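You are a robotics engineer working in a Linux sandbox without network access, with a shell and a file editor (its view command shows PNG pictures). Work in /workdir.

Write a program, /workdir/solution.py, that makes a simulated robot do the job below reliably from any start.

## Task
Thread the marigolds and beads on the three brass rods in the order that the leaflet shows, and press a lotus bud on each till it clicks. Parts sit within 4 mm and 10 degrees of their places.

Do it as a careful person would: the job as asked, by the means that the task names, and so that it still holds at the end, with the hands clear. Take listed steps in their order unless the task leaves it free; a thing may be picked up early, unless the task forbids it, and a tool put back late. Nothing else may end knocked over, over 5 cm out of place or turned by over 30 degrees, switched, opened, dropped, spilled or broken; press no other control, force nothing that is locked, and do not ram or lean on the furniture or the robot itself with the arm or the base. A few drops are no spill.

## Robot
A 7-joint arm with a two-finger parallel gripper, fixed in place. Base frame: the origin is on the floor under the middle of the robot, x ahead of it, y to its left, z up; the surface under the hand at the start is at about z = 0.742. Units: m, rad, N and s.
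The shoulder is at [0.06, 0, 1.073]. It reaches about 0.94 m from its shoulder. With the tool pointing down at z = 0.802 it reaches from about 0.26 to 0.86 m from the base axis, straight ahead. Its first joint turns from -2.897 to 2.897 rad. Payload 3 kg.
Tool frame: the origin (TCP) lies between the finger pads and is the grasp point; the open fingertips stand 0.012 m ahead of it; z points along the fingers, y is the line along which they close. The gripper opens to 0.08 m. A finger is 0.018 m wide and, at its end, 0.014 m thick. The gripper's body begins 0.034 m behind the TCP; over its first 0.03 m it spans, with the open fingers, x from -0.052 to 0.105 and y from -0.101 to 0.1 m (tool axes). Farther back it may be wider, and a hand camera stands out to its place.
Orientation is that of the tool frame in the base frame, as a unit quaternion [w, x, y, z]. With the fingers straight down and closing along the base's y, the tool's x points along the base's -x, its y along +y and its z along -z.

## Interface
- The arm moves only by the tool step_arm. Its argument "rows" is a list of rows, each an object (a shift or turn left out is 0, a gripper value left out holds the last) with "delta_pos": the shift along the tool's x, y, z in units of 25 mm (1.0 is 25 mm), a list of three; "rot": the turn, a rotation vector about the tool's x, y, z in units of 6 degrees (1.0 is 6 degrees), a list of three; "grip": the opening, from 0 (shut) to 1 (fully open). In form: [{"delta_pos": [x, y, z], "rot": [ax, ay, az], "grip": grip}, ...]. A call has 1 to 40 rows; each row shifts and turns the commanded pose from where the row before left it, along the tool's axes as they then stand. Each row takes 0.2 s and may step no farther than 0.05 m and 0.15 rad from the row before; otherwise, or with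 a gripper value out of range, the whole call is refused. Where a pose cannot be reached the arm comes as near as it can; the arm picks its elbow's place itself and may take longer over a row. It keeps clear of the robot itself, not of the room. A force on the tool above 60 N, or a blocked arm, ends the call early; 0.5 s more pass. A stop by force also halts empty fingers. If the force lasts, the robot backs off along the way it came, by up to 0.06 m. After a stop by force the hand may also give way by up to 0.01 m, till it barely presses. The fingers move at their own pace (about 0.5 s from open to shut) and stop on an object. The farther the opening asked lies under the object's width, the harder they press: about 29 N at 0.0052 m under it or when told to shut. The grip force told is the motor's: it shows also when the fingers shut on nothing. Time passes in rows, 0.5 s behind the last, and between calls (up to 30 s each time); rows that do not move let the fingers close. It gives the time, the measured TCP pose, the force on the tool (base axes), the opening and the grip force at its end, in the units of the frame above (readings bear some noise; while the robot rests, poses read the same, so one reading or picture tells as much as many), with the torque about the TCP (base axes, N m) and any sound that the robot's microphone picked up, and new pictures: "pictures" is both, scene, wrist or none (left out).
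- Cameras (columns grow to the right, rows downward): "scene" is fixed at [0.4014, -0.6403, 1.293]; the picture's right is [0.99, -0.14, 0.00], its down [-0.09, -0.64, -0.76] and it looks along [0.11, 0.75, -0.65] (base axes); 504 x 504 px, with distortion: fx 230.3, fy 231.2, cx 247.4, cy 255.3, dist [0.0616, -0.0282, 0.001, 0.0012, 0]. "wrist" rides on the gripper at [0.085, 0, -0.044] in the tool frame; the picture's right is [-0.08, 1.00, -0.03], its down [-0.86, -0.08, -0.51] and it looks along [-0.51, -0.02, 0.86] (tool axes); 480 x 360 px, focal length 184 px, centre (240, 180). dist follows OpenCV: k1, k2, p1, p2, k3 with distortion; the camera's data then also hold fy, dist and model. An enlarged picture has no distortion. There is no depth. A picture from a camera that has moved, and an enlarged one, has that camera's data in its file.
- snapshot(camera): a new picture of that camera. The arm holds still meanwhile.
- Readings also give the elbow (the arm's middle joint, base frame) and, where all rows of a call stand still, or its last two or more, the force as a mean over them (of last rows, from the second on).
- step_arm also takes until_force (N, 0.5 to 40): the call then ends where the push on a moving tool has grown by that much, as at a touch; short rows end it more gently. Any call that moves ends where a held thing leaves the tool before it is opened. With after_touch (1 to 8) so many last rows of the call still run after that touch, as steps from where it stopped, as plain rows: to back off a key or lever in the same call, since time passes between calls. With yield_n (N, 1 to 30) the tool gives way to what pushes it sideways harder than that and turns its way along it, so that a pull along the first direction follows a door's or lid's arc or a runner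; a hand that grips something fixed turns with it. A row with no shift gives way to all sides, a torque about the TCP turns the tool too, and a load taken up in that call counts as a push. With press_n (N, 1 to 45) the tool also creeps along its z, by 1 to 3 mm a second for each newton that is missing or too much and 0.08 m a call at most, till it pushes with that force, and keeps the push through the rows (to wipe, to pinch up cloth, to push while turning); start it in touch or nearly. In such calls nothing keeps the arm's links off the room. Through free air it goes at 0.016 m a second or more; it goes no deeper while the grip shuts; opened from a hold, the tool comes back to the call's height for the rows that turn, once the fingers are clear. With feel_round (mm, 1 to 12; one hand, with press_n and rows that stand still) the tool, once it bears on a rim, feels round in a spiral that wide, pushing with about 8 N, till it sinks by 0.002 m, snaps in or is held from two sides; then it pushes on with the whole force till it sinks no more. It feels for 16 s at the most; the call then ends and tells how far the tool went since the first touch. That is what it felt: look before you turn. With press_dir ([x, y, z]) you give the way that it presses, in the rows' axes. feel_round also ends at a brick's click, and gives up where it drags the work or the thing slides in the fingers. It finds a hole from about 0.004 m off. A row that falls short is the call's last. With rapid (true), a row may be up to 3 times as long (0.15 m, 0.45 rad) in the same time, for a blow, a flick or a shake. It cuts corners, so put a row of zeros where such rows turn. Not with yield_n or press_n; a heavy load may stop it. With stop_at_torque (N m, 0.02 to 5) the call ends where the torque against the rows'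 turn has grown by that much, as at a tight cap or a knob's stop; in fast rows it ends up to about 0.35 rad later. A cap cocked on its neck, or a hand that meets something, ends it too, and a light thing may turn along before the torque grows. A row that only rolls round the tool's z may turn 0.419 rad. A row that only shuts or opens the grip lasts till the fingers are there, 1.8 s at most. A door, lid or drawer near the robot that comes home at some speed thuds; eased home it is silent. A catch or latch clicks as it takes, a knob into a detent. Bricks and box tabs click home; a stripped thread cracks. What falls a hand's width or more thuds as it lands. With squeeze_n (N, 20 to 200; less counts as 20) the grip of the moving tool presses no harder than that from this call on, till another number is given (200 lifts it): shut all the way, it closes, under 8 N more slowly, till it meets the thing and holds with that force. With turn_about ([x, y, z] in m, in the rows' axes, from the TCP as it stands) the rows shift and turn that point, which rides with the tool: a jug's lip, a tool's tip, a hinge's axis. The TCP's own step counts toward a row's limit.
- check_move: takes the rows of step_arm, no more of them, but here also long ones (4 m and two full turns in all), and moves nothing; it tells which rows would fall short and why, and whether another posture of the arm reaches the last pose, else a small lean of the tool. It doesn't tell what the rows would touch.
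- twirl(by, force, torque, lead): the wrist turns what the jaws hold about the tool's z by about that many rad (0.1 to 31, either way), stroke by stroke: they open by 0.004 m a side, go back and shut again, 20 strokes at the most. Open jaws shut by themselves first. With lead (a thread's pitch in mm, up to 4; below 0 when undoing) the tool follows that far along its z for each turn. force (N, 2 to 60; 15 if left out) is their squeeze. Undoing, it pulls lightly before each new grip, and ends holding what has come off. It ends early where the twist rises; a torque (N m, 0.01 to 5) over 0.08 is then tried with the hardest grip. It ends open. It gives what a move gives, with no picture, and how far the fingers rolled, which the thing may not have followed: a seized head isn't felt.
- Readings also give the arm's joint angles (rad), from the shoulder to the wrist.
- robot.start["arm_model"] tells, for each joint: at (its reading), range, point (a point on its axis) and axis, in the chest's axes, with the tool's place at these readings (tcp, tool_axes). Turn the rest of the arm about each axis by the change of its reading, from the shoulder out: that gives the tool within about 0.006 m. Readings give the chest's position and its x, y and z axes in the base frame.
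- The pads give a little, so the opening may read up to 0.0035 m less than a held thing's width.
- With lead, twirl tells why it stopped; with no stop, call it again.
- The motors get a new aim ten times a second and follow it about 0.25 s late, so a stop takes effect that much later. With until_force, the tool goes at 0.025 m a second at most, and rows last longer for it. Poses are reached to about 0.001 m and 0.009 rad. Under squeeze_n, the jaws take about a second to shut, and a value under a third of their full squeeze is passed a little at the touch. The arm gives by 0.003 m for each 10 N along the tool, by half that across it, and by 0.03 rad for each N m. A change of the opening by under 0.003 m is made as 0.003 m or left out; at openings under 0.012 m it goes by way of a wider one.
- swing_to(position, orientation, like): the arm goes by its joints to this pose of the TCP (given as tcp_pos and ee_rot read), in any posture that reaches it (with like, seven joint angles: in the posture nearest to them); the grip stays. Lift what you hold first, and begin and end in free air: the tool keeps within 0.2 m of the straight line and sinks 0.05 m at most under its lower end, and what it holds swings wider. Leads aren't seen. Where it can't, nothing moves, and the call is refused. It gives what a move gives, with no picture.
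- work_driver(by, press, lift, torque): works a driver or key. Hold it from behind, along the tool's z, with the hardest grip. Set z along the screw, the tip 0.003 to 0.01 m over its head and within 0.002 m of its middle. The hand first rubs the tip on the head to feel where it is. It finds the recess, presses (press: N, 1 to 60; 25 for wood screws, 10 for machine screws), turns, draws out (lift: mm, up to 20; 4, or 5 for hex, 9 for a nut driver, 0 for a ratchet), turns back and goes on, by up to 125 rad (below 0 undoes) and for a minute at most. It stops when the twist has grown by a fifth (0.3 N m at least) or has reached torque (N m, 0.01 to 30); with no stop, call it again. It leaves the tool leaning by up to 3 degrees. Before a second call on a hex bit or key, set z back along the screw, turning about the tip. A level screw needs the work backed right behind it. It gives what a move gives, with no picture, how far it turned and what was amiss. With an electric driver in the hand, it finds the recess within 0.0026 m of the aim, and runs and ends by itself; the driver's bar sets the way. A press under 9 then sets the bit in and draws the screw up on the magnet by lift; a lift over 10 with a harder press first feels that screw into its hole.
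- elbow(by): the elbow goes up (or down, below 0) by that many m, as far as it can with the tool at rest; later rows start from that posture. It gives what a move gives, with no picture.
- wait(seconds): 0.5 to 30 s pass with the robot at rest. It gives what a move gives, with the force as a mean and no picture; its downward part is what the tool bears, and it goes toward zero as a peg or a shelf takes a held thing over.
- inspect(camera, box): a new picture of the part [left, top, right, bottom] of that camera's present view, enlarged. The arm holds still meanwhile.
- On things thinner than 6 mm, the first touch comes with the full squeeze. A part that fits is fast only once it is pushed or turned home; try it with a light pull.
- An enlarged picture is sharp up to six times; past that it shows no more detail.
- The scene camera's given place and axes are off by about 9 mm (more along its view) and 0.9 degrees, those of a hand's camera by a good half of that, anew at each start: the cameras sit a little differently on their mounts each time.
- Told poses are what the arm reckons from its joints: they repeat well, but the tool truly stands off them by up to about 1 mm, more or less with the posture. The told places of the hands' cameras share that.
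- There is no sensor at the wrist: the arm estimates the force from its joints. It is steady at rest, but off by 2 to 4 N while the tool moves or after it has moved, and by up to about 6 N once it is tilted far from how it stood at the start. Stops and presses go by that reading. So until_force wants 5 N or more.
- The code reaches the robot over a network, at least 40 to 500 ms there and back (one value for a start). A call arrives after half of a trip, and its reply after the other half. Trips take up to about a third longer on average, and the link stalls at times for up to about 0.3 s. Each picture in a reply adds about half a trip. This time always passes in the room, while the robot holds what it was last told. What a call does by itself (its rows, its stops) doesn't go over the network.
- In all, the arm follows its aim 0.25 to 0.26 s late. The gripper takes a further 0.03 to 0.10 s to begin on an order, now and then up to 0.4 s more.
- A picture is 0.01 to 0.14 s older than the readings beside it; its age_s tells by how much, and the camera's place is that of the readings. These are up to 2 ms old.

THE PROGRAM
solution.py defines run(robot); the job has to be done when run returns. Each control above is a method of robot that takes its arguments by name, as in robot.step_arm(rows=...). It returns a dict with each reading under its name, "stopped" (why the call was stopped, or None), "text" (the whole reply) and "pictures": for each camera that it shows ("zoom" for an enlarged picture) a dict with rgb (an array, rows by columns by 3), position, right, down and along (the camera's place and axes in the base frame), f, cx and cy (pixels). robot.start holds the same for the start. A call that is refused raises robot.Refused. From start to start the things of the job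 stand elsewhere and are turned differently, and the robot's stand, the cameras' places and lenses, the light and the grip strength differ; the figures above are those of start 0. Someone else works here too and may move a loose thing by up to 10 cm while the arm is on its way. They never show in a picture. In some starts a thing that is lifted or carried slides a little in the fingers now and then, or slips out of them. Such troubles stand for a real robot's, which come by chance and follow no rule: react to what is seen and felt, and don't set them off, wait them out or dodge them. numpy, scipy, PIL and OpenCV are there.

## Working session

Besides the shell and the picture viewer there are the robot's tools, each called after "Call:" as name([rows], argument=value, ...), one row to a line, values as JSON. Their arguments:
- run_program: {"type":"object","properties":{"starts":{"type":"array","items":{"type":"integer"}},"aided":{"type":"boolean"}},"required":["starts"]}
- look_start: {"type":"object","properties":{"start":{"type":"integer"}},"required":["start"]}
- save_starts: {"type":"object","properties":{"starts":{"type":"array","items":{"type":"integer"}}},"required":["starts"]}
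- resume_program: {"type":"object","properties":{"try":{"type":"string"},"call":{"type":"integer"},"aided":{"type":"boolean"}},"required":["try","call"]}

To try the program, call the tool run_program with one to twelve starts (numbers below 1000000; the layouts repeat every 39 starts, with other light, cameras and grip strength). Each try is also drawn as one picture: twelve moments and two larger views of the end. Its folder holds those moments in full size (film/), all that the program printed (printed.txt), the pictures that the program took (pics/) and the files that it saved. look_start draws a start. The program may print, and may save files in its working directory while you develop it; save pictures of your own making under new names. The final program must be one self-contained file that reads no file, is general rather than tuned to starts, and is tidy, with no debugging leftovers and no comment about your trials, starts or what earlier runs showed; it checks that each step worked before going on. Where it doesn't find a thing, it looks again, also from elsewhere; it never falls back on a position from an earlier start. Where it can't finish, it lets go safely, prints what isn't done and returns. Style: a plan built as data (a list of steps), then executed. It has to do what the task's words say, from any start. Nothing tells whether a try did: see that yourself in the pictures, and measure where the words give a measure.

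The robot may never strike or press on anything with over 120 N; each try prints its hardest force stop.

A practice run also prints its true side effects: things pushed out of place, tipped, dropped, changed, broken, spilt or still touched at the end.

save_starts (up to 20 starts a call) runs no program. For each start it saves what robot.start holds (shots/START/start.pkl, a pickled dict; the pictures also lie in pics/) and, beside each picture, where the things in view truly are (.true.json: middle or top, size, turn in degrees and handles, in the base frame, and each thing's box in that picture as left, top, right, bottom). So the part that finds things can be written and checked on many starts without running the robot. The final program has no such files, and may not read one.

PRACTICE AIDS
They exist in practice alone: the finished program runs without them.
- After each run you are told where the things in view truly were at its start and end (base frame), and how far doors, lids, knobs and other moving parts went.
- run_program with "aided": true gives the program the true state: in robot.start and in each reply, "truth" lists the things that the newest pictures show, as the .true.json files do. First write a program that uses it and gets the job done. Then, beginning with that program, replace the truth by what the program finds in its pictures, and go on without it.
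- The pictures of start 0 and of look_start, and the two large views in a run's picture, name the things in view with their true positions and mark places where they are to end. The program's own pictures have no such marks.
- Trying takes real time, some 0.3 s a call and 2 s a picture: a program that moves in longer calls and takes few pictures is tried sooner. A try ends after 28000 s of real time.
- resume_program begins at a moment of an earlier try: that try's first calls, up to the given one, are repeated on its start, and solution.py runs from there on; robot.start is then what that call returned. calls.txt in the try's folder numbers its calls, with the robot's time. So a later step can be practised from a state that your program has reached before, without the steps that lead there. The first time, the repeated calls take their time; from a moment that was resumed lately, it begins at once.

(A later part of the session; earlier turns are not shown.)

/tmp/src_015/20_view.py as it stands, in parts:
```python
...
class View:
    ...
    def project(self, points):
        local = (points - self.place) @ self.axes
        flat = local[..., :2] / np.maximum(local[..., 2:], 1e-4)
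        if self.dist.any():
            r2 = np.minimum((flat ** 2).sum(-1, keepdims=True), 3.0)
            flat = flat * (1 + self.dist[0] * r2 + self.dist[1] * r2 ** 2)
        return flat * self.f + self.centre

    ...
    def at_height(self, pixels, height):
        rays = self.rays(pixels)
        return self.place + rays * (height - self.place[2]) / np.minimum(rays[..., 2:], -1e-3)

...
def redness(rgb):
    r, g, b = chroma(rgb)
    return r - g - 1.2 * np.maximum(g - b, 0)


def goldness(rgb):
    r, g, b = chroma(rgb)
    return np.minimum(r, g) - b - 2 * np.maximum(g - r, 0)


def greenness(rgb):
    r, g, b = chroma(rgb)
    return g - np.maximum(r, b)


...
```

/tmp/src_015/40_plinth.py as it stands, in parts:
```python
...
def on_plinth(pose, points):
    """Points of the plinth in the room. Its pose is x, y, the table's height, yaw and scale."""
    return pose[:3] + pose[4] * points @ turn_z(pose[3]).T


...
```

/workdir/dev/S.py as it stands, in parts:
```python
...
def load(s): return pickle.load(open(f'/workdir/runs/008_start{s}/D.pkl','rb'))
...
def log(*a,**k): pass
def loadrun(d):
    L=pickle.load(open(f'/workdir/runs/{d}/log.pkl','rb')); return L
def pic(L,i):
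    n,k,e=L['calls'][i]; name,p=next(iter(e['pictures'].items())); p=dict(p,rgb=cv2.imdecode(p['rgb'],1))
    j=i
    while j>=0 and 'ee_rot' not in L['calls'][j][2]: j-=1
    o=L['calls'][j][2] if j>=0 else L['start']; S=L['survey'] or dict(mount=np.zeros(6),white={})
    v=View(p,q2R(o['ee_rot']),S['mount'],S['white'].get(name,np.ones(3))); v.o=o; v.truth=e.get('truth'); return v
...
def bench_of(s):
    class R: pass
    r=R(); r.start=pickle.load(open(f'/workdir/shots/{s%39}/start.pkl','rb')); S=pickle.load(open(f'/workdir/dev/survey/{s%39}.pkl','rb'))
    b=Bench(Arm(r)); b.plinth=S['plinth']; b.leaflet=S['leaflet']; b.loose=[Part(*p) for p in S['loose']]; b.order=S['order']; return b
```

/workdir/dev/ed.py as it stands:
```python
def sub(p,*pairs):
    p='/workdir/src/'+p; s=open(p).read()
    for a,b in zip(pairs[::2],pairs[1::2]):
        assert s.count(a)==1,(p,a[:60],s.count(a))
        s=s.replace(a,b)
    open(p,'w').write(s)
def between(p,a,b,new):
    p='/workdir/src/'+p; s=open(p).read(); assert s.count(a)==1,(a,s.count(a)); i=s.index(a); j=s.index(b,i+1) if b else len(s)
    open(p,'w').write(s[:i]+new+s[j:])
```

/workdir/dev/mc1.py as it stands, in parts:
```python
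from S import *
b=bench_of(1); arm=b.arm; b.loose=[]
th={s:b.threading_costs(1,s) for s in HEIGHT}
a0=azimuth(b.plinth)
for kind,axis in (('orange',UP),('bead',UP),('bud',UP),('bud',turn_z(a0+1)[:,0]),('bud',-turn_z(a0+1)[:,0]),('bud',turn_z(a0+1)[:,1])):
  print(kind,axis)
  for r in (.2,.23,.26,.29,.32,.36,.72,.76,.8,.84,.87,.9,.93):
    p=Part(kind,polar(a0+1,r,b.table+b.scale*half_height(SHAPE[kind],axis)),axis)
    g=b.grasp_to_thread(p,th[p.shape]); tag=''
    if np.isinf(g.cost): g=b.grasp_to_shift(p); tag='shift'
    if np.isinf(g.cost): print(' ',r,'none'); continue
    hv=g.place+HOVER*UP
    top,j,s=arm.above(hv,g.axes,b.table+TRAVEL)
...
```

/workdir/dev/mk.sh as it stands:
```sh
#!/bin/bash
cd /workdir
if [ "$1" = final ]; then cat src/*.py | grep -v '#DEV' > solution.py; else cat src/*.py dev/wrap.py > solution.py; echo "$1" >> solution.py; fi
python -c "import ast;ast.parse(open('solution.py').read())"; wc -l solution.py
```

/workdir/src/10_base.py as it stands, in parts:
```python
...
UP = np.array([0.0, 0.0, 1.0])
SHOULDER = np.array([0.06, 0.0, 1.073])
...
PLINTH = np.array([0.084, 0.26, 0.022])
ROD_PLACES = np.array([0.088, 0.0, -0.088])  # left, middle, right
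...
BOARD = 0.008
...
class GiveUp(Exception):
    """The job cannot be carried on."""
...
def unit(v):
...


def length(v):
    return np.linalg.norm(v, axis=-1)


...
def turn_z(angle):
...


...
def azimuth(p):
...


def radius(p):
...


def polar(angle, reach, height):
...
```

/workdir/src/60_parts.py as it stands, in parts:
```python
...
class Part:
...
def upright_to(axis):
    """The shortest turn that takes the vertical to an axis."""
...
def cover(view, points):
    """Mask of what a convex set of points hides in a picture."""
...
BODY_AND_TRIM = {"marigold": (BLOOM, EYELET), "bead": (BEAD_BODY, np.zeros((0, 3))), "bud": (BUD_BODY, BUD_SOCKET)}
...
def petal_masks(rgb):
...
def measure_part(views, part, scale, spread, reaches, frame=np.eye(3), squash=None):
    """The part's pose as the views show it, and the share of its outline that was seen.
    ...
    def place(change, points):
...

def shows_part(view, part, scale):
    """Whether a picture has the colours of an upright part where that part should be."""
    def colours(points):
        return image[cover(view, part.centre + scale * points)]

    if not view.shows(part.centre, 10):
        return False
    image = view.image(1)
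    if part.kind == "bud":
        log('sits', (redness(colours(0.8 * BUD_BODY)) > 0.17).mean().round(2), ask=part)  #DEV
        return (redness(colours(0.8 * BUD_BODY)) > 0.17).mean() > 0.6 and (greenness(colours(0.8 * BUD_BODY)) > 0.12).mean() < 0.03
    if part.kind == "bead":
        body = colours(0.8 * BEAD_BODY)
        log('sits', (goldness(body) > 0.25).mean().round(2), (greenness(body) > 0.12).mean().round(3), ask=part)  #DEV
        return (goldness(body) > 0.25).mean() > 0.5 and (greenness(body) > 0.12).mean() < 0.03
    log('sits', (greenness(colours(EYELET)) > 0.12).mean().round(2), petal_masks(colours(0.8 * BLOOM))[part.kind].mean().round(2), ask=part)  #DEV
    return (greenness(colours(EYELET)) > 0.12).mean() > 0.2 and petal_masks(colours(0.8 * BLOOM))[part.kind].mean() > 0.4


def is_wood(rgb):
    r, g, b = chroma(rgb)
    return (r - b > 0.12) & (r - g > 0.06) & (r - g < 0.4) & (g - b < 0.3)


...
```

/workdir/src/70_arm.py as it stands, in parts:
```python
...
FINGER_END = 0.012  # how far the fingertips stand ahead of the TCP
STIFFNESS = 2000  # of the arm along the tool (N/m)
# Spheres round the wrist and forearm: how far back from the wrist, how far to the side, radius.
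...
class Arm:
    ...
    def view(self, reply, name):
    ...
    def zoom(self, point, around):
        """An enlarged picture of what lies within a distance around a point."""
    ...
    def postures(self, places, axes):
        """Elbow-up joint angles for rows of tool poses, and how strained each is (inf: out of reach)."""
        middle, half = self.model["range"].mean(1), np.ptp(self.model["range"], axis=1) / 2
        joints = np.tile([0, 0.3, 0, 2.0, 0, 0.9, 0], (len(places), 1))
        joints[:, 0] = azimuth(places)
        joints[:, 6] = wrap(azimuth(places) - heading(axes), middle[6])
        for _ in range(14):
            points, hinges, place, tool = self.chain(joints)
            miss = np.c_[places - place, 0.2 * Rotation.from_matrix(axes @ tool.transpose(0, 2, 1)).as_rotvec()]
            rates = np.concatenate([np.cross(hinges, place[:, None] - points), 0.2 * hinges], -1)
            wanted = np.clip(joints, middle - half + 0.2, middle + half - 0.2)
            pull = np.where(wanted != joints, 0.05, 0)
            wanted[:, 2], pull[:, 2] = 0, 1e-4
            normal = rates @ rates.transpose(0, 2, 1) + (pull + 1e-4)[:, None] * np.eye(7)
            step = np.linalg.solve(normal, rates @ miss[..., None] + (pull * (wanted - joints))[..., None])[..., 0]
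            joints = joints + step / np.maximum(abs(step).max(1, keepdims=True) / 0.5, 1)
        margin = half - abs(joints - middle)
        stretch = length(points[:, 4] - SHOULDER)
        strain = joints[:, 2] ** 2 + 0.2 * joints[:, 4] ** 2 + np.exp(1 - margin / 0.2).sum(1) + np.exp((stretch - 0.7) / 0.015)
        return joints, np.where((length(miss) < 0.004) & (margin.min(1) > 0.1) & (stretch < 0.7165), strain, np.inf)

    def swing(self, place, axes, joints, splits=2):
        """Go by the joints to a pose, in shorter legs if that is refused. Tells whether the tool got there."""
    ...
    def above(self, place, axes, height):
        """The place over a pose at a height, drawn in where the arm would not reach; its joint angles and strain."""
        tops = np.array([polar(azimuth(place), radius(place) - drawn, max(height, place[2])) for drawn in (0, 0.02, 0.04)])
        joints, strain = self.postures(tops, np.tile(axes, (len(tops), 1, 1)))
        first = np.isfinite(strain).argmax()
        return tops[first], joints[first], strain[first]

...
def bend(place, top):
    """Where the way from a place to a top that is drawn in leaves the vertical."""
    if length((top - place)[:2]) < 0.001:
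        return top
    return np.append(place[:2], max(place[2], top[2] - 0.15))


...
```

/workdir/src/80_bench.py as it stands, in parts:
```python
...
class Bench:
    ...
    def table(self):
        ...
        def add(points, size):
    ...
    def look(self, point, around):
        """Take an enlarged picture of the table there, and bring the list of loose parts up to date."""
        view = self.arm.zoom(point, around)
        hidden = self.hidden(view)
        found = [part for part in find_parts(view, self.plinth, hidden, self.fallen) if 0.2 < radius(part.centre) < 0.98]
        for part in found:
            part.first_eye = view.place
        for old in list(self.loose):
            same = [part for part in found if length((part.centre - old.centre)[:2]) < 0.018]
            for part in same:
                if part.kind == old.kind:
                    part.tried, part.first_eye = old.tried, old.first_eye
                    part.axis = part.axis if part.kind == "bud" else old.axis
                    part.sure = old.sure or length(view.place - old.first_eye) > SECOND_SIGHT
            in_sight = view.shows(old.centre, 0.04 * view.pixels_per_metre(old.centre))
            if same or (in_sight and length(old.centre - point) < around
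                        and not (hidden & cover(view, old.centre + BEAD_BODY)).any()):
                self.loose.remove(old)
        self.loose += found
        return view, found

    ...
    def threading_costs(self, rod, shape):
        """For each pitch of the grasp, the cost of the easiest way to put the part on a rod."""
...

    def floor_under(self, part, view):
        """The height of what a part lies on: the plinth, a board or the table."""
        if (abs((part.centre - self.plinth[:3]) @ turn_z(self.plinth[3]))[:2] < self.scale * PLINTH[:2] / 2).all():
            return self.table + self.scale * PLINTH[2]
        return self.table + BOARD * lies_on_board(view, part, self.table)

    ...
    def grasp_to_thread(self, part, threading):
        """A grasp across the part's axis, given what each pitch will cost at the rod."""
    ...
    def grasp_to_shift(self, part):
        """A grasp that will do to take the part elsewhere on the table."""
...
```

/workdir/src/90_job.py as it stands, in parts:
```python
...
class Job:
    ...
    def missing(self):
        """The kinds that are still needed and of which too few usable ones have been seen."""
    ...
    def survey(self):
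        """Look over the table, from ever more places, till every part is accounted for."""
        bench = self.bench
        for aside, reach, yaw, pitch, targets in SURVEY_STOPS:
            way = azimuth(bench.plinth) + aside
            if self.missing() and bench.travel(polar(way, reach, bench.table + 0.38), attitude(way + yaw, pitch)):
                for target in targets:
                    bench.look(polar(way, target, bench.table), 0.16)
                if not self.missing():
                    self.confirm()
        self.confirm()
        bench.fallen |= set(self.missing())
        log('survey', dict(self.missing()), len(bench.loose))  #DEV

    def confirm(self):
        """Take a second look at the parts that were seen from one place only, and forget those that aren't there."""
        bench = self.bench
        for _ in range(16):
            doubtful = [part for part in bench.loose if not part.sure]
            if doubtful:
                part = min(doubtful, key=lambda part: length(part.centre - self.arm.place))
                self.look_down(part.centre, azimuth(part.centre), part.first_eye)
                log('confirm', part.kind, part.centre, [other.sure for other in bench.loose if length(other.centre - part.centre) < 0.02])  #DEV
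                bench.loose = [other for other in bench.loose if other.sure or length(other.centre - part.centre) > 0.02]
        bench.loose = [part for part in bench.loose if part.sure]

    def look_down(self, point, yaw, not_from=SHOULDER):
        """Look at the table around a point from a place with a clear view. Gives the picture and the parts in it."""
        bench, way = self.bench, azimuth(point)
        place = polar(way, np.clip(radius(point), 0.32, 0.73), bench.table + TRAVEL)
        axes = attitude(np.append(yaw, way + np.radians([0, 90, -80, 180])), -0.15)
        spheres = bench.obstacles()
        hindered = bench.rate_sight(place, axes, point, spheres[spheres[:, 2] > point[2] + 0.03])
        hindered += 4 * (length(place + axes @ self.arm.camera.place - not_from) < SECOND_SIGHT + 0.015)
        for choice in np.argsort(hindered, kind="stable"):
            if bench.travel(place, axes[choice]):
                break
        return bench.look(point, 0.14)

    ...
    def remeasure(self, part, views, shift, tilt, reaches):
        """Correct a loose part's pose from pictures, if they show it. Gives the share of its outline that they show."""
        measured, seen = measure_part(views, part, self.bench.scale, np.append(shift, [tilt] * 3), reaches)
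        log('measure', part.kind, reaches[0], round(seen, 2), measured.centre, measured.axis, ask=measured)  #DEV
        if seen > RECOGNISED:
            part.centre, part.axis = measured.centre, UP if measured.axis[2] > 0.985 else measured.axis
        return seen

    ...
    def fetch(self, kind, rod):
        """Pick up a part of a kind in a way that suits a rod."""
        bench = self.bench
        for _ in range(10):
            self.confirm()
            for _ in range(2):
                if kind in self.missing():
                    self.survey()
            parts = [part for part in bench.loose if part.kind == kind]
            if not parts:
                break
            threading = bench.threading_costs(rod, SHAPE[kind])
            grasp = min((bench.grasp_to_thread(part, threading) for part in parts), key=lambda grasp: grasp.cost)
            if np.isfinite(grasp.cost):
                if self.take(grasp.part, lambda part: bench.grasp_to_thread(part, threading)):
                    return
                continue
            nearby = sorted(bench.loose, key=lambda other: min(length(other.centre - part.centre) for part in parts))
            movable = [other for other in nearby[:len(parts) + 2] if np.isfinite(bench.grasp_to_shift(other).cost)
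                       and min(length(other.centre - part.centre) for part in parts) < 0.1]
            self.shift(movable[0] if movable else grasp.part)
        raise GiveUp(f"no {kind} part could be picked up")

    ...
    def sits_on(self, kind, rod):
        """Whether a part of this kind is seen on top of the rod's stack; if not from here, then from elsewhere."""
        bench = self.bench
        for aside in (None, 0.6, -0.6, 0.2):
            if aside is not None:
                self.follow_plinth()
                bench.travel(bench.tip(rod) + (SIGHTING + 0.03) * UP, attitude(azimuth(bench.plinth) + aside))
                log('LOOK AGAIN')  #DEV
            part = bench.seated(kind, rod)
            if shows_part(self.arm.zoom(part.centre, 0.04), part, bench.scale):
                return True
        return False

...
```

```bash
cd /workdir/dev && python - <<'E'
from ed import *
sub('70_arm.py','''        """The place over a pose at a height, drawn in where the arm would not reach; its joint angles and strain."""
        tops = np.array([polar(azimuth(place), radius(place) - drawn, max(height, place[2])) for drawn in (0, 0.02, 0.04)])
''','''        """The place at a height over a pose, or as near it as the arm reaches; its joint angles and strain."""
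        reaches = max(radius(place), NEAREST) - np.array([0, 0.02, 0.04])
        tops = np.array([polar(azimuth(place), reach, max(height, place[2])) for reach in reaches])
''','''STIFFNESS = 2000''','''NEAREST = 0.37  # least reach at which the raised hand turns freely
STIFFNESS = 2000''',
'''    """Where the way from a place to a top that is drawn in leaves the vertical."""
    if length((top - place)[:2]) < 0.001:
        return top
    return np.append(place[:2], max(place[2], top[2] - 0.15))''','''    """Where the way up from a place to a top that lies off to one side leaves the vertical."""
    aside = length((top - place)[:2])
    return top if aside < 0.001 else np.append(place[:2], max(place[2], top[2] - 0.14 - 0.5 * aside))''')
sub('90_job.py','np.clip(radius(point), 0.32, 0.73)','np.clip(radius(point), NEAREST, 0.73)')
E
sed -i 's/for r in (.2,.23,.26,.29,.32,.36,.72,.76,.8,.84,.87,.9,.93)/for r in (.2,.23,.26,.29,.32,.36)/' mc1.py; python mc1.py; python - <<'E'
from S import *
rs=[]
for s in range(39):
    for f in glob.glob(f'/workdir/shots/{s}/pics/*scene*.true.json'):
        T=json.load(open(f)); T=T['things'] if isinstance(T,dict) and 'things' in T else T
        for t in T:
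            if t['name'] in('silk marigold','gilt bead','lotus bud'): rs.append((round(float(radius(np.array(t['centre']))),3),s,t['name'][-4:]))
rs.sort(); print(rs[:12],rs[-25:])
E
```

```text
orange [0. 0. 1.]
  0.2  2.9 [200.  -0.] top r 0.37 strain inf j3 1.77 j4 3.09 step 2.2
  0.23  2.3 [200.  -0.] top r 0.37 strain inf j3 1.7 j4 3.04 step 1.65
  0.26  1.8 [-50.  -0.] top r 0.37 strain inf j3 1.58 j4 3.0 step 1.63
  0.29  1.4 [  0. -20.] top r 0.37 strain 1.0 j3 0.0 j4 2.83 step 0.07
  0.32  1.1 [-10. -20.] top r 0.37 strain 0.6 j3 0.0 j4 2.74 step 0.06
  0.36  0.8 [-10. -10.] top r 0.37 strain 0.6 j3 0.0 j4 2.74 step 0.06
bead [0. 0. 1.]
  0.2  3.1 [200.  -0.] top r 0.37 strain inf j3 1.77 j4 3.09 step 2.18
  0.23  2.5 [210.  -0.] top r 0.37 strain inf j3 1.81 j4 2.98 step 1.32
  0.26  2.0 [-50.  -0.] top r 0.37 strain inf j3 1.58 j4 3.0 step 1.15
  0.29  1.7 [-90.  -0.] top r 0.37 strain inf j3 0.87 j4 2.95 step 1.3
  0.32  1.6 [-80.  -0.] top r 0.37 strain inf j3 0.68 j4 2.91 step 0.98
  0.36  1.2 [-50.  -0.] top r 0.37 strain 1.1 j3 0.0 j4 2.85 step 0.06
bud [0. 0. 1.]
  0.2  2.9 [200.  -0.] top r 0.37 strain inf j3 1.77 j4 3.1 step 1.96
  0.23  2.3 [  0. -30.] top r 0.37 strain inf j3 0.0 j4 2.87 step 0.08
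  0.26  1.9 [  0. -30.] top r 0.37 strain 0.9 j3 0.0 j4 2.81 step 0.08
  0.29  1.4 [  0. -20.] top r 0.37 strain 1.0 j3 0.0 j4 2.83 step 0.07
  0.32  1.1 [-10. -20.] top r 0.37 strain 0.6 j3 0.0 j4 2.74 step 0.06
  0.36  0.7 [-10. -10.] top r 0.37 strain 0.6 j3 0.0 j4 2.74 step 0.05
bud [0.1054 0.9944 0.    ]
  0.2  3.2 [ -0. -50.] top r 0.37 strain 0.6 j3 0.0 j4 2.74 step 0.1
  0.23  3.0 [ -0. -50.] top r 0.37 strain 0.4 j3 0.0 j4 2.65 step 0.08
  0.26  2.8 [ -0. -40.] top r 0.37 strain 0.5 j3 0.0 j4 2.68 step 0.08
  0.29  2.7 [ -0. -40.] top r 0.37 strain 0.3 j3 0.0 j4 2.59 step 0.06
  0.32  2.6 [ -0. -40.] top r 0.37 strain 0.2 j3 0.0 j4 2.49 step 0.05
  0.36  2.5 [ -0. -40.] top r 0.37 strain 0.1 j3 0.0 j4 2.35 step 0.04
bud [-0.1054 -0.9944 -0.    ]
  0.2  6.4 [180.  -0.] top r 0.37 strain inf j3 1.74 j4 3.04 step 1.57
  0.23  5.9 [180.  -5.] top r 0.37 strain inf j3 1.64 j4 2.98 step 1.14
  0.26  5.2 [0. 0.] top r 0.37 strain inf j3 1.58 j4 3.0 step 1.26
  0.29  4.8 [0. 0.] top r 0.37 strain inf j3 0.88 j4 2.95 step 1.26
  0.32  4.7 [0. 0.] top r 0.37 strain inf j3 0.68 j4 2.91 step 0.98
  0.36  4.3 [0. 0.] top r 0.37 strain 1.1 j3 0.0 j4 2.85 step 0.06
bud [-0.9944  0.1054  0.    ]
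  0.2  9.2 [ 88. -50.] top r 0.37 strain inf j3 0.6 j4 2.89 step 0.46
  0.23  4.6 [ 90. -50.] top r 0.37 strain inf j3 0.35 j4 2.89 step 0.29
  0.26  3.9 [ 90. -50.] top r 0.37 strain inf j3 0.08 j4 2.86 step 0.09
  0.29  3.6 [ 90. -40.] top r 0.37 strain inf j3 0.16 j4 2.86 step 0.11
  0.32  3.3 [ 90. -40.] top r 0.37 strain 1.1 j3 0.0 j4 2.81 step 0.06
  0.36  3.1 [ 90. -40.] top r 0.37 strain 0.7 j3 0.0 j4 2.7 step 0.05
[(0.275, 0, 'gold'), (0.292, 11, 'gold'), (0.329, 3, ' bud'), (0.336, 8, 'gold'), (0.347, 6, 'gold'), (0.36, 13, 'bead'), (0.361, 13, 'gold'), (0.363, 11, 'gold'), (0.369, 22, 'gold'), (0.375, 8, 'bead'), (0.375, 22, 'bead'), (0.376, 36, ' bud')] [(0.817, 27, 'gold'), (0.821, 1, 'gold'), (0.827, 11, ' bud'), (0.833, 38, 'gold'), (0.834, 29, 'bead'), (0.834, 31, 'bead'), (0.837, 21, 'bead'), (0.837, 32, ' bud'), (0.84, 24, 'bead'), (0.841, 19, 'bead'), (0.843, 37, 'gold'), (0.844, 4, 'bead'), (0.845, 6, ' bud'), (0.848, 26, 'bead'), (0.851, 26, 'gold'), (0.853, 10, 'bead'), (0.857, 17, ' bud'), (0.866, 38, 'gold'), (0.868, 9, 'bead'), (0.868, 14, 'bead'), (0.87, 27, 'bead'), (0.873, 26, 'bead'), (0.877, 14, 'bead'), (0.883, 2, 'bead'), (0.883, 21, 'gold')]
```

```bash
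cd /workdir/dev && python - <<'E'
from ed import *
sub('70_arm.py','''        stretch = length(points[:, 4] - SHOULDER)
        strain = joints[:, 2] ** 2 + 0.2 * joints[:, 4] ** 2 + np.exp(1 - margin / 0.2).sum(1) + np.exp((stretch - 0.7) / 0.015)
''','''        stretch = length(points[:, 4] - SHOULDER)
        fold = radius(places - 0.21 * axes[:, :, 2])  # how near the wrist passes the shoulder on its way up
        strain = (joints[:, 2] ** 2 + 0.2 * joints[:, 4] ** 2 + np.exp(1 - margin / 0.2).sum(1)
                  + np.exp((stretch - 0.7) / 0.015) + np.exp((0.335 - fold) / 0.012))
''')
E
python mc1.py; sed -i 's/for r in (.2,.23,.26,.29,.32,.36)/for r in (.875,.885,.895)/' mc1.py; python mc1.py
```

```text
orange [0. 0. 1.]
  0.2  3.8 [  0. -50.] top r 0.37 strain 0.7 j3 0.0 j4 2.74 step 0.1
  0.23  2.8 [  0. -40.] top r 0.37 strain 0.8 j3 0.0 j4 2.77 step 0.09
  0.26  2.0 [  0. -30.] top r 0.37 strain 0.9 j3 0.0 j4 2.81 step 0.08
  0.29  1.5 [  0. -20.] top r 0.37 strain 1.1 j3 0.0 j4 2.83 step 0.07
  0.32  1.1 [-10. -20.] top r 0.37 strain 0.6 j3 0.0 j4 2.74 step 0.06
  0.36  0.8 [-10. -10.] top r 0.37 strain 0.6 j3 0.0 j4 2.74 step 0.06
bead [0. 0. 1.]
  0.2  5.0 [  0. -40.] top r 0.37 strain 1.9 j3 0.0 j4 2.85 step 0.1
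  0.23  3.7 [  0. -40.] top r 0.37 strain 0.8 j3 0.0 j4 2.77 step 0.09
  0.26  3.0 [  0. -30.] top r 0.37 strain 0.9 j3 0.0 j4 2.8 step 0.08
  0.29  2.3 [  0. -20.] top r 0.37 strain 1.1 j3 0.0 j4 2.83 step 0.07
  0.32  1.8 [  0. -10.] top r 0.37 strain 1.2 j3 0.0 j4 2.85 step 0.07
  0.36  1.2 [-10. -10.] top r 0.37 strain 0.6 j3 0.0 j4 2.74 step 0.06
bud [0. 0. 1.]
  0.2  3.6 [  0. -50.] top r 0.37 strain 0.7 j3 0.0 j4 2.74 step 0.1
  0.23  2.6 [  0. -40.] top r 0.37 strain 0.8 j3 0.0 j4 2.77 step 0.09
  0.26  1.9 [  0. -30.] top r 0.37 strain 0.9 j3 0.0 j4 2.81 step 0.08
  0.29  1.5 [  0. -20.] top r 0.37 strain 1.1 j3 0.0 j4 2.83 step 0.07
  0.32  1.1 [-10. -20.] top r 0.37 strain 0.6 j3 0.0 j4 2.74 step 0.06
  0.36  0.7 [-10. -10.] top r 0.37 strain 0.6 j3 0.0 j4 2.74 step 0.05
bud [0.1054 0.9944 0.    ]
  0.2  3.4 [ -0. -50.] top r 0.37 strain 0.7 j3 0.0 j4 2.74 step 0.1
  0.23  3.0 [ -0. -50.] top r 0.37 strain 0.4 j3 0.0 j4 2.65 step 0.08
  0.26  2.8 [ -0. -40.] top r 0.37 strain 0.5 j3 0.0 j4 2.68 step 0.08
  0.29  2.7 [ -0. -40.] top r 0.37 strain 0.3 j3 0.0 j4 2.59 step 0.06
  0.32  2.6 [ -0. -40.] top r 0.37 strain 0.2 j3 0.0 j4 2.49 step 0.05
  0.36  2.5 [ -0. -40.] top r 0.37 strain 0.1 j3 0.0 j4 2.35 step 0.04
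bud [-0.1054 -0.9944 -0.    ]
  0.2  3679.1 [181.  10.] top r 0.37 strain inf j3 1.65 j4 3.03 step 2.39
  0.23  2936.9 [180.  -0.] top r 0.37 strain inf j3 1.31 j4 3.01 step 1.49
  0.26  25.2 [  2. -10.] top r 0.37 strain inf j3 1.57 j4 2.92 step 1.21
  0.29  7.9 [  0. -10.] top r 0.37 strain inf j3 0.34 j4 2.89 step 0.4
  0.32  5.6 [  0. -10.] top r 0.37 strain 1.2 j3 0.0 j4 2.85 step 0.07
  0.36  4.4 [0. 0.] top r 0.37 strain 1.2 j3 0.0 j4 2.85 step 0.06
bud [-0.9944  0.1054  0.    ]
  0.2  99.7 [ 89. -45.] top r 0.37 strain inf j3 0.69 j4 2.9 step 0.49
  0.23  18.1 [ 89. -45.] top r 0.37 strain inf j3 0.17 j4 2.87 step 0.14
  0.26  6.9 [ 88. -50.] top r 0.37 strain 2.8 j3 0.0 j4 2.83 step 0.07
  0.29  4.9 [ 90. -50.] top r 0.37 strain 2.4 j3 0.0 j4 2.83 step 0.06
  0.32  3.6 [ 90. -50.] top r 0.37 strain 1.0 j3 0.0 j4 2.75 step 0.05
  0.36  3.1 [ 90. -40.] top r 0.37 strain 0.7 j3 0.0 j4 2.7 step 0.05
orange [0. 0. 1.]
  0.875  4.9 [180. -40.] top r 0.88 strain 2.8 j3 0.0 j4 1.18 step 0.12
  0.885  6.9 [180. -45.] top r 0.88 strain 4.2 j3 0.0 j4 1.16 step 0.16
  0.895 none
bead [0. 0. 1.]
  0.875  5.7 [176. -40.] top r 0.87 strain 2.5 j3 0.02 j4 1.19 step 0.12
  0.885  7.6 [180. -40.] top r 0.88 strain 4.4 j3 0.0 j4 1.11 step 0.18
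  0.895 none
bud [0. 0. 1.]
  0.875  4.4 [180. -40.] top r 0.88 strain 2.4 j3 0.0 j4 1.18 step 0.11
  0.885  6.2 [176. -40.] top r 0.88 strain 4.2 j3 0.01 j4 1.09 step 0.17
  0.895 none
bud [0.1054 0.9944 0.    ]
  0.875 shift 4.1 [180. -40.] top r 0.87 strain 2.7 j3 0.0 j4 1.18 step 0.12
  0.885 shift 6.0 [180. -45.] top r 0.88 strain 4.1 j3 0.0 j4 1.17 step 0.16
  0.895 none
bud [-0.1054 -0.9944 -0.    ]
  0.875  5.3 [180. -40.] top r 0.87 strain 2.7 j3 0.0 j4 1.18 step 0.12
  0.885  6.9 [180. -45.] top r 0.88 strain 4.1 j3 0.0 j4 1.17 step 0.16
  0.895 none
bud [-0.9944  0.1054  0.    ]
  0.875 none
  0.885 none
  0.895 none
```

```bash
cd /workdir/dev && python - <<'E'
from ed import *
sub('70_arm.py','''        return joints, np.where((length(miss) < 0.004) & (margin.min(1) > 0.1) & (stretch < 0.7165), strain, np.inf)
''','''        reached = (length(miss) < 0.004) & (margin.min(1) > 0.1) & (stretch < 0.7165) & (fold > 0.31)
        return joints, np.where(reached, strain, np.inf)
''')
between('60_parts.py','def shows_part','def is_wood','''def colour_shares(view, part, scale):
    """The shares of a part's place in a picture that have its colour and green, and of its trim's that have green."""
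    image, axes = view.image(1), upright_to(part.axis)
    body, trim = (image[cover(view, part.centre + size * scale * points @ axes.T)]
                  for size, points in zip((0.8, 1), BODY_AND_TRIM[part.shape]))
    own = {"bud": redness(body) > 0.17, "bead": goldness(body) > 0.25, **petal_masks(body)}[part.kind]
    return [mask.sum() / max(len(mask), 1) for mask in (own, greenness(body) > 0.12, greenness(trim) > 0.12)]


def shows_on_top(view, part, scale):
    """Whether a picture shows a part at its place on a rod, and not the green eyelet of the one beneath."""
    own, green, trim = colour_shares(view, part, scale)
    log('sits', np.round([own, green, trim], 2), ask=part)  #DEV
    return own > 0.4 and trim > 0.2 if part.shape == "marigold" else own > 0.5 and green < 0.03


''')
sub('90_job.py','shows_part(','shows_on_top(')
E
cat > t30.py <<'E'
from S import *
import re
R={}
for d in sorted(glob.glob('/workdir/runs/018_*')+glob.glob('/workdir/runs/015_*')):
    L=loadrun(d.split('/')[-1]); sc=L['survey']['plinth'][4]
    for l in open(d+'/log.txt'):
        m=re.match(r'(\d+) \d+s measure (\w+) ([\d.]+) ([\d.]+) (\[.*?\]) (\[.*?\])',l)
        if m and float(m[4])>.3:
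            v=pic(L,int(m[1])-1); p=Part(m[2],np.array(eval(m[5])),unit(np.array(eval(m[6]))))
            R.setdefault(m[2],[]).append((round(float(colour_shares(v,p,sc)[0]),2),d[-11:],m[1],m[3]))
for k in R: print(k,len(R[k]),sorted(R[k])[:5])
E
python t30.py
```

```text
bead 371 [(0.0, '018_start58', '145', '0.004'), (0.63, '018_start43', '326', '0.005'), (0.65, '015_start22', '106', '0.005'), (0.67, '015_start22', '206', '0.005'), (0.67, '015_start22', '256', '0.005')]
orange 217 [(0.77, '018_start50', '383', '0.004'), (0.77, '018_start58', '67', '0.007'), (0.77, '018_start58', '70', '0.004'), (0.78, '018_start58', '369', '0.007'), (0.78, '018_start58', '372', '0.004')]
yellow 208 [(0.51, '018_start64', '274', '0.004'), (0.52, '018_start43', '174', '0.004'), (0.53, '018_start46', '218', '0.004'), (0.54, '018_start46', '168', '0.004'), (0.56, '018_start46', '268', '0.004')]
white 70 [(0.89, '/015_start9', '283', '0.005'), (0.89, '/015_start9', '287', '0.007'), (0.89, '015_start12', '286', '0.007'), (0.89, '015_start13', '298', '0.007'), (0.89, '015_start20', '299', '0.007')]
bud 206 [(0.09, '015_start23', '75', '0.004'), (0.17, '015_start23', '72', '0.007'), (0.25, '/015_start9', '427', '0.004'), (0.27, '018_start53', '76', '0.004'), (0.3, '/015_start1', '449', '0.004')]
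```

```bash
cd /workdir/dev && sed -i 's/colour_shares(v,p,sc)\[0\]/sum(colour_shares(v,p,sc)[:2])/' t30.py && python t30.py | tail -1; cd ..; python - <<'E'
import glob,re,numpy as np
R={}
for f in sorted(glob.glob('runs/01[458]_*/log.txt')):
    if 'start63' in f: continue
    for l in open(f):
        if 'STEP' in l: kind=l.split("'")[3] if 'thread' in l else 'bud'
        m=re.search(r'sits ([\d.]+) ?([\d.]*)',l)
        if m: R.setdefault(kind,[]).append((float(m[1]),float(m[2] or 0)))
for k in R: a=np.array(R[k]); print(k,len(a),np.sort(a[:,0])[:5],np.sort(a[:,1])[:5],a[:,1].max())
E
```

```text
bud 206 [(0.48, '/015_start1', '449', '0.004'), (0.54, '/015_start9', '424', '0.007'), (0.54, '/015_start9', '427', '0.004'), (0.58, '/015_start1', '446', '0.007'), (0.6, '/015_start1', '442', '0.005')]
orange 84 [0.28 0.36 0.37 0.38 0.38] [0.77 0.77 0.82 0.82 0.84] 0.93
bead 140 [0.82 0.82 0.82 0.83 0.85] [0. 0. 0. 0. 0.] 0.014
yellow 85 [0.34 0.36 0.37 0.38 0.4 ] [0.68 0.68 0.71 0.72 0.72] 0.94
white 27 [0.44 0.45 0.48 0.49 0.5 ] [0.86 0.86 0.87 0.87 0.87] 0.89
bud 78 [0.86 0.87 0.89 0.94 0.97] [0. 0. 0. 0. 0.] 0.0
```

```bash
cd /workdir/dev && python - <<'E'
from ed import *
sub('90_job.py','''        measured, seen = measure_part(views, part, self.bench.scale, np.append(shift, [tilt] * 3), reaches)
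''','''        measured, seen = measure_part(views, part, self.bench.scale, np.append(shift, [tilt] * 3), reaches)
        own, green, _ = colour_shares(views[-1], measured, self.bench.scale)
        seen *= own + green > 0.25
''',
'''            if not parts:
                break
            threading''','''            parts = [part for part in parts if bench.over_plinth(part.centre)] or parts
            if not parts:
                break
            threading''',
'''        """Pick up a part of a kind in a way that suits a rod."""''','''        """Pick up a part of a kind in a way that suits a rod; first of all one that has fallen on the plinth."""''',
'''            if shows_on_top(self.arm.zoom(part.centre, 0.04), part, bench.scale):
                return True
        return False
''','''            if shows_on_top(self.arm.zoom(part.centre, 0.04), part, bench.scale):
                return True
        bench.fallen.add(kind)
        self.search_for(kind)
        if kind in self.missing():
            raise GiveUp(f"a {kind} part is neither in its place on the rod nor on the table")
        return False
''',
'''        """Whether a part of this kind is seen on top of the rod's stack; if not from here, then from elsewhere."""''',
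'''        """Whether the part that was let go is seen on top of the rod's stack, and not on the table."""''',
'''            self.confirm()
            for _ in range(2):
                if kind in self.missing():
                    self.survey()
''','''            self.search_for(kind)
''',
'''    def confirm(self):''','''    def search_for(self, kind):
        """Make sure that all parts of a kind are accounted for, as far as looking can."""
        self.confirm()
        for _ in range(2):
            if kind in self.missing():
                self.survey()

    def confirm(self):''')
sub('80_bench.py','''        for part in found:
            part.first_eye = view.place
''','''        for part in found:
            raised = view.at_height(view.project(part.centre), part.centre[2] + self.scale * PLINTH[2] - BOARD / 2)
            part.centre = raised if self.over_plinth(raised) else part.centre
            part.first_eye = view.place
''','''        if (abs((part.centre - self.plinth[:3]) @ turn_z(self.plinth[3]))[:2] < self.scale * PLINTH[:2] / 2).all():
''','''        if self.over_plinth(part.centre):
''','''    def floor_under''','''    def over_plinth(self, point):
        return (abs((point - self.plinth[:3]) @ turn_z(self.plinth[3]))[:2] < self.scale * PLINTH[:2] / 2).all()

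    def floor_under''')
E
cd ..; python dev/sv.py 018; cd dev; cat > mc2.py <<'E'
from S import *
b=bench_of(24); arm=b.arm
for stacks in ([['orange'],[],[]],[['orange','bead'],['bead','yellow'],['orange','bead']],[['orange','bead','yellow'],['bead','yellow','bead','white'],['orange','bead','yellow']]):
  b.stacks=stacks; th=b.threading_costs(1,'bead'); print(stacks)
  for x in (-.03,-.015,0,.015,.03):
    row=[]
    for y in (-.12,-.103,-.088,-.073,-.06,-.045,-.03,-.015,0):
        p=Part('bead',on_plinth(b.plinth,np.array([x,y,.03])),UP)
        if min(np.hypot(x,y-ROD_PLACES[r])-(.0025 if not stacks[r] else .0115 if stacks[r][0]=='bead' else .022) for r in range(3))<.0115: row.append('     .'); continue
        g=b.grasp_to_thread(p,th); tag=' '
        if np.isinf(g.cost): g=b.grasp_to_shift(p); tag='s'
        row.append('%5.1f%s'%(g.cost,tag))
    print(' '.join(row))
E
time python mc2.py
```

```text
Traceback (most recent call last):
  File "/workdir/dev/sv.py", line 6, in <module>
    T=list(L['start']['truth'])
           ~~~~~~~~~~^^^^^^^^^
KeyError: 'truth'
Traceback (most recent call last):
  File "/workdir/dev/mc2.py", line 2, in <module>
    b=bench_of(24); arm=b.arm
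  File "/workdir/dev/S.py", line 63, in bench_of
    r=R(); r.start=pickle.load(open(f'/workdir/shots/{s%39}/start.pkl','rb')); S=pickle.load(open(f'/workdir/dev/survey/{s%39}.pkl','rb'))
                                                                                             ~~~~^^^^^^^^^^^^^^^^^^^^^^^^^^^^^^^^^^^^^^^^
FileNotFoundError: [Errno 2] No such file or directory: '/workdir/dev/survey/24.pkl'

real	0m0.424s
user	0m0.578s
sys	0m0.040s
```

```bash
cd /workdir; cat > dev/sv2.py <<'E'
import sys,glob,pickle
for d in glob.glob(f'/workdir/runs/{sys.argv[1]}_*'):
    S=pickle.load(open(d+'/log.pkl','rb'))['survey']; s=int(d.split('start')[1])%39
    if S: pickle.dump(S,open(f'/workdir/dev/survey/{s}.pkl','wb'))
E
python dev/sv2.py 018; cd dev; time python mc2.py
```

```text
[['orange'], [], []]
  8.7   14.1   16.6   17.7   17.3   17.4   17.7    infs   infs
 12.8   15.1    infs   infs   infs   infs   infs   infs   infs
 14.5    infs      .   infs   infs   infs   infs   infs      .
 13.3   17.0    infs   infs   infs   infs   infs   infs   infs
  9.3   17.3    infs   infs   infs   infs   infs   infs   infs
[['orange', 'bead'], ['bead', 'yellow'], ['orange', 'bead']]
  8.7    infs      .   infs   infs   infs  17.7    infs   infs
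 12.8       .      .      .      .   infs   infs      .      .
     .      .      .      .      .   infs   infs      .      .
 13.3       .      .      .      .   infs   infs      .      .
  9.3    infs      .   infs   infs   infs   infs   infs   infs
[['orange', 'bead', 'yellow'], ['bead', 'yellow', 'bead', 'white'], ['orange', 'bead', 'yellow']]
 12.2    infs      .   infs   infs   infs   infs   infs   infs
 16.9       .      .      .      .   infs   infs      .      .
     .      .      .      .      .   infs   infs      .      .
  infs      .      .      .      .   infs   infs      .      .
 17.2    infs      .   infs   infs   infs   infs   infs   infs
real	0m38.765s
user	1m3.806s
sys	0m1.510s
```

```bash
cd /workdir/dev && python - <<'E'
from ed import *
sub('90_job.py','''            parts = [part for part in parts if bench.over_plinth(part.centre)] or parts
''','',
'''            grasp = min((bench.grasp_to_thread(part, threading) for part in parts), key=lambda grasp: grasp.cost)
''','''            grasp = min((bench.grasp_to_thread(part, threading) for part in parts),
                        key=lambda grasp: grasp.cost - 20 * bench.over_plinth(grasp.part.centre))
''')
E
cd ..; dev/mk.sh
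```

```text
1711 solution.py
```

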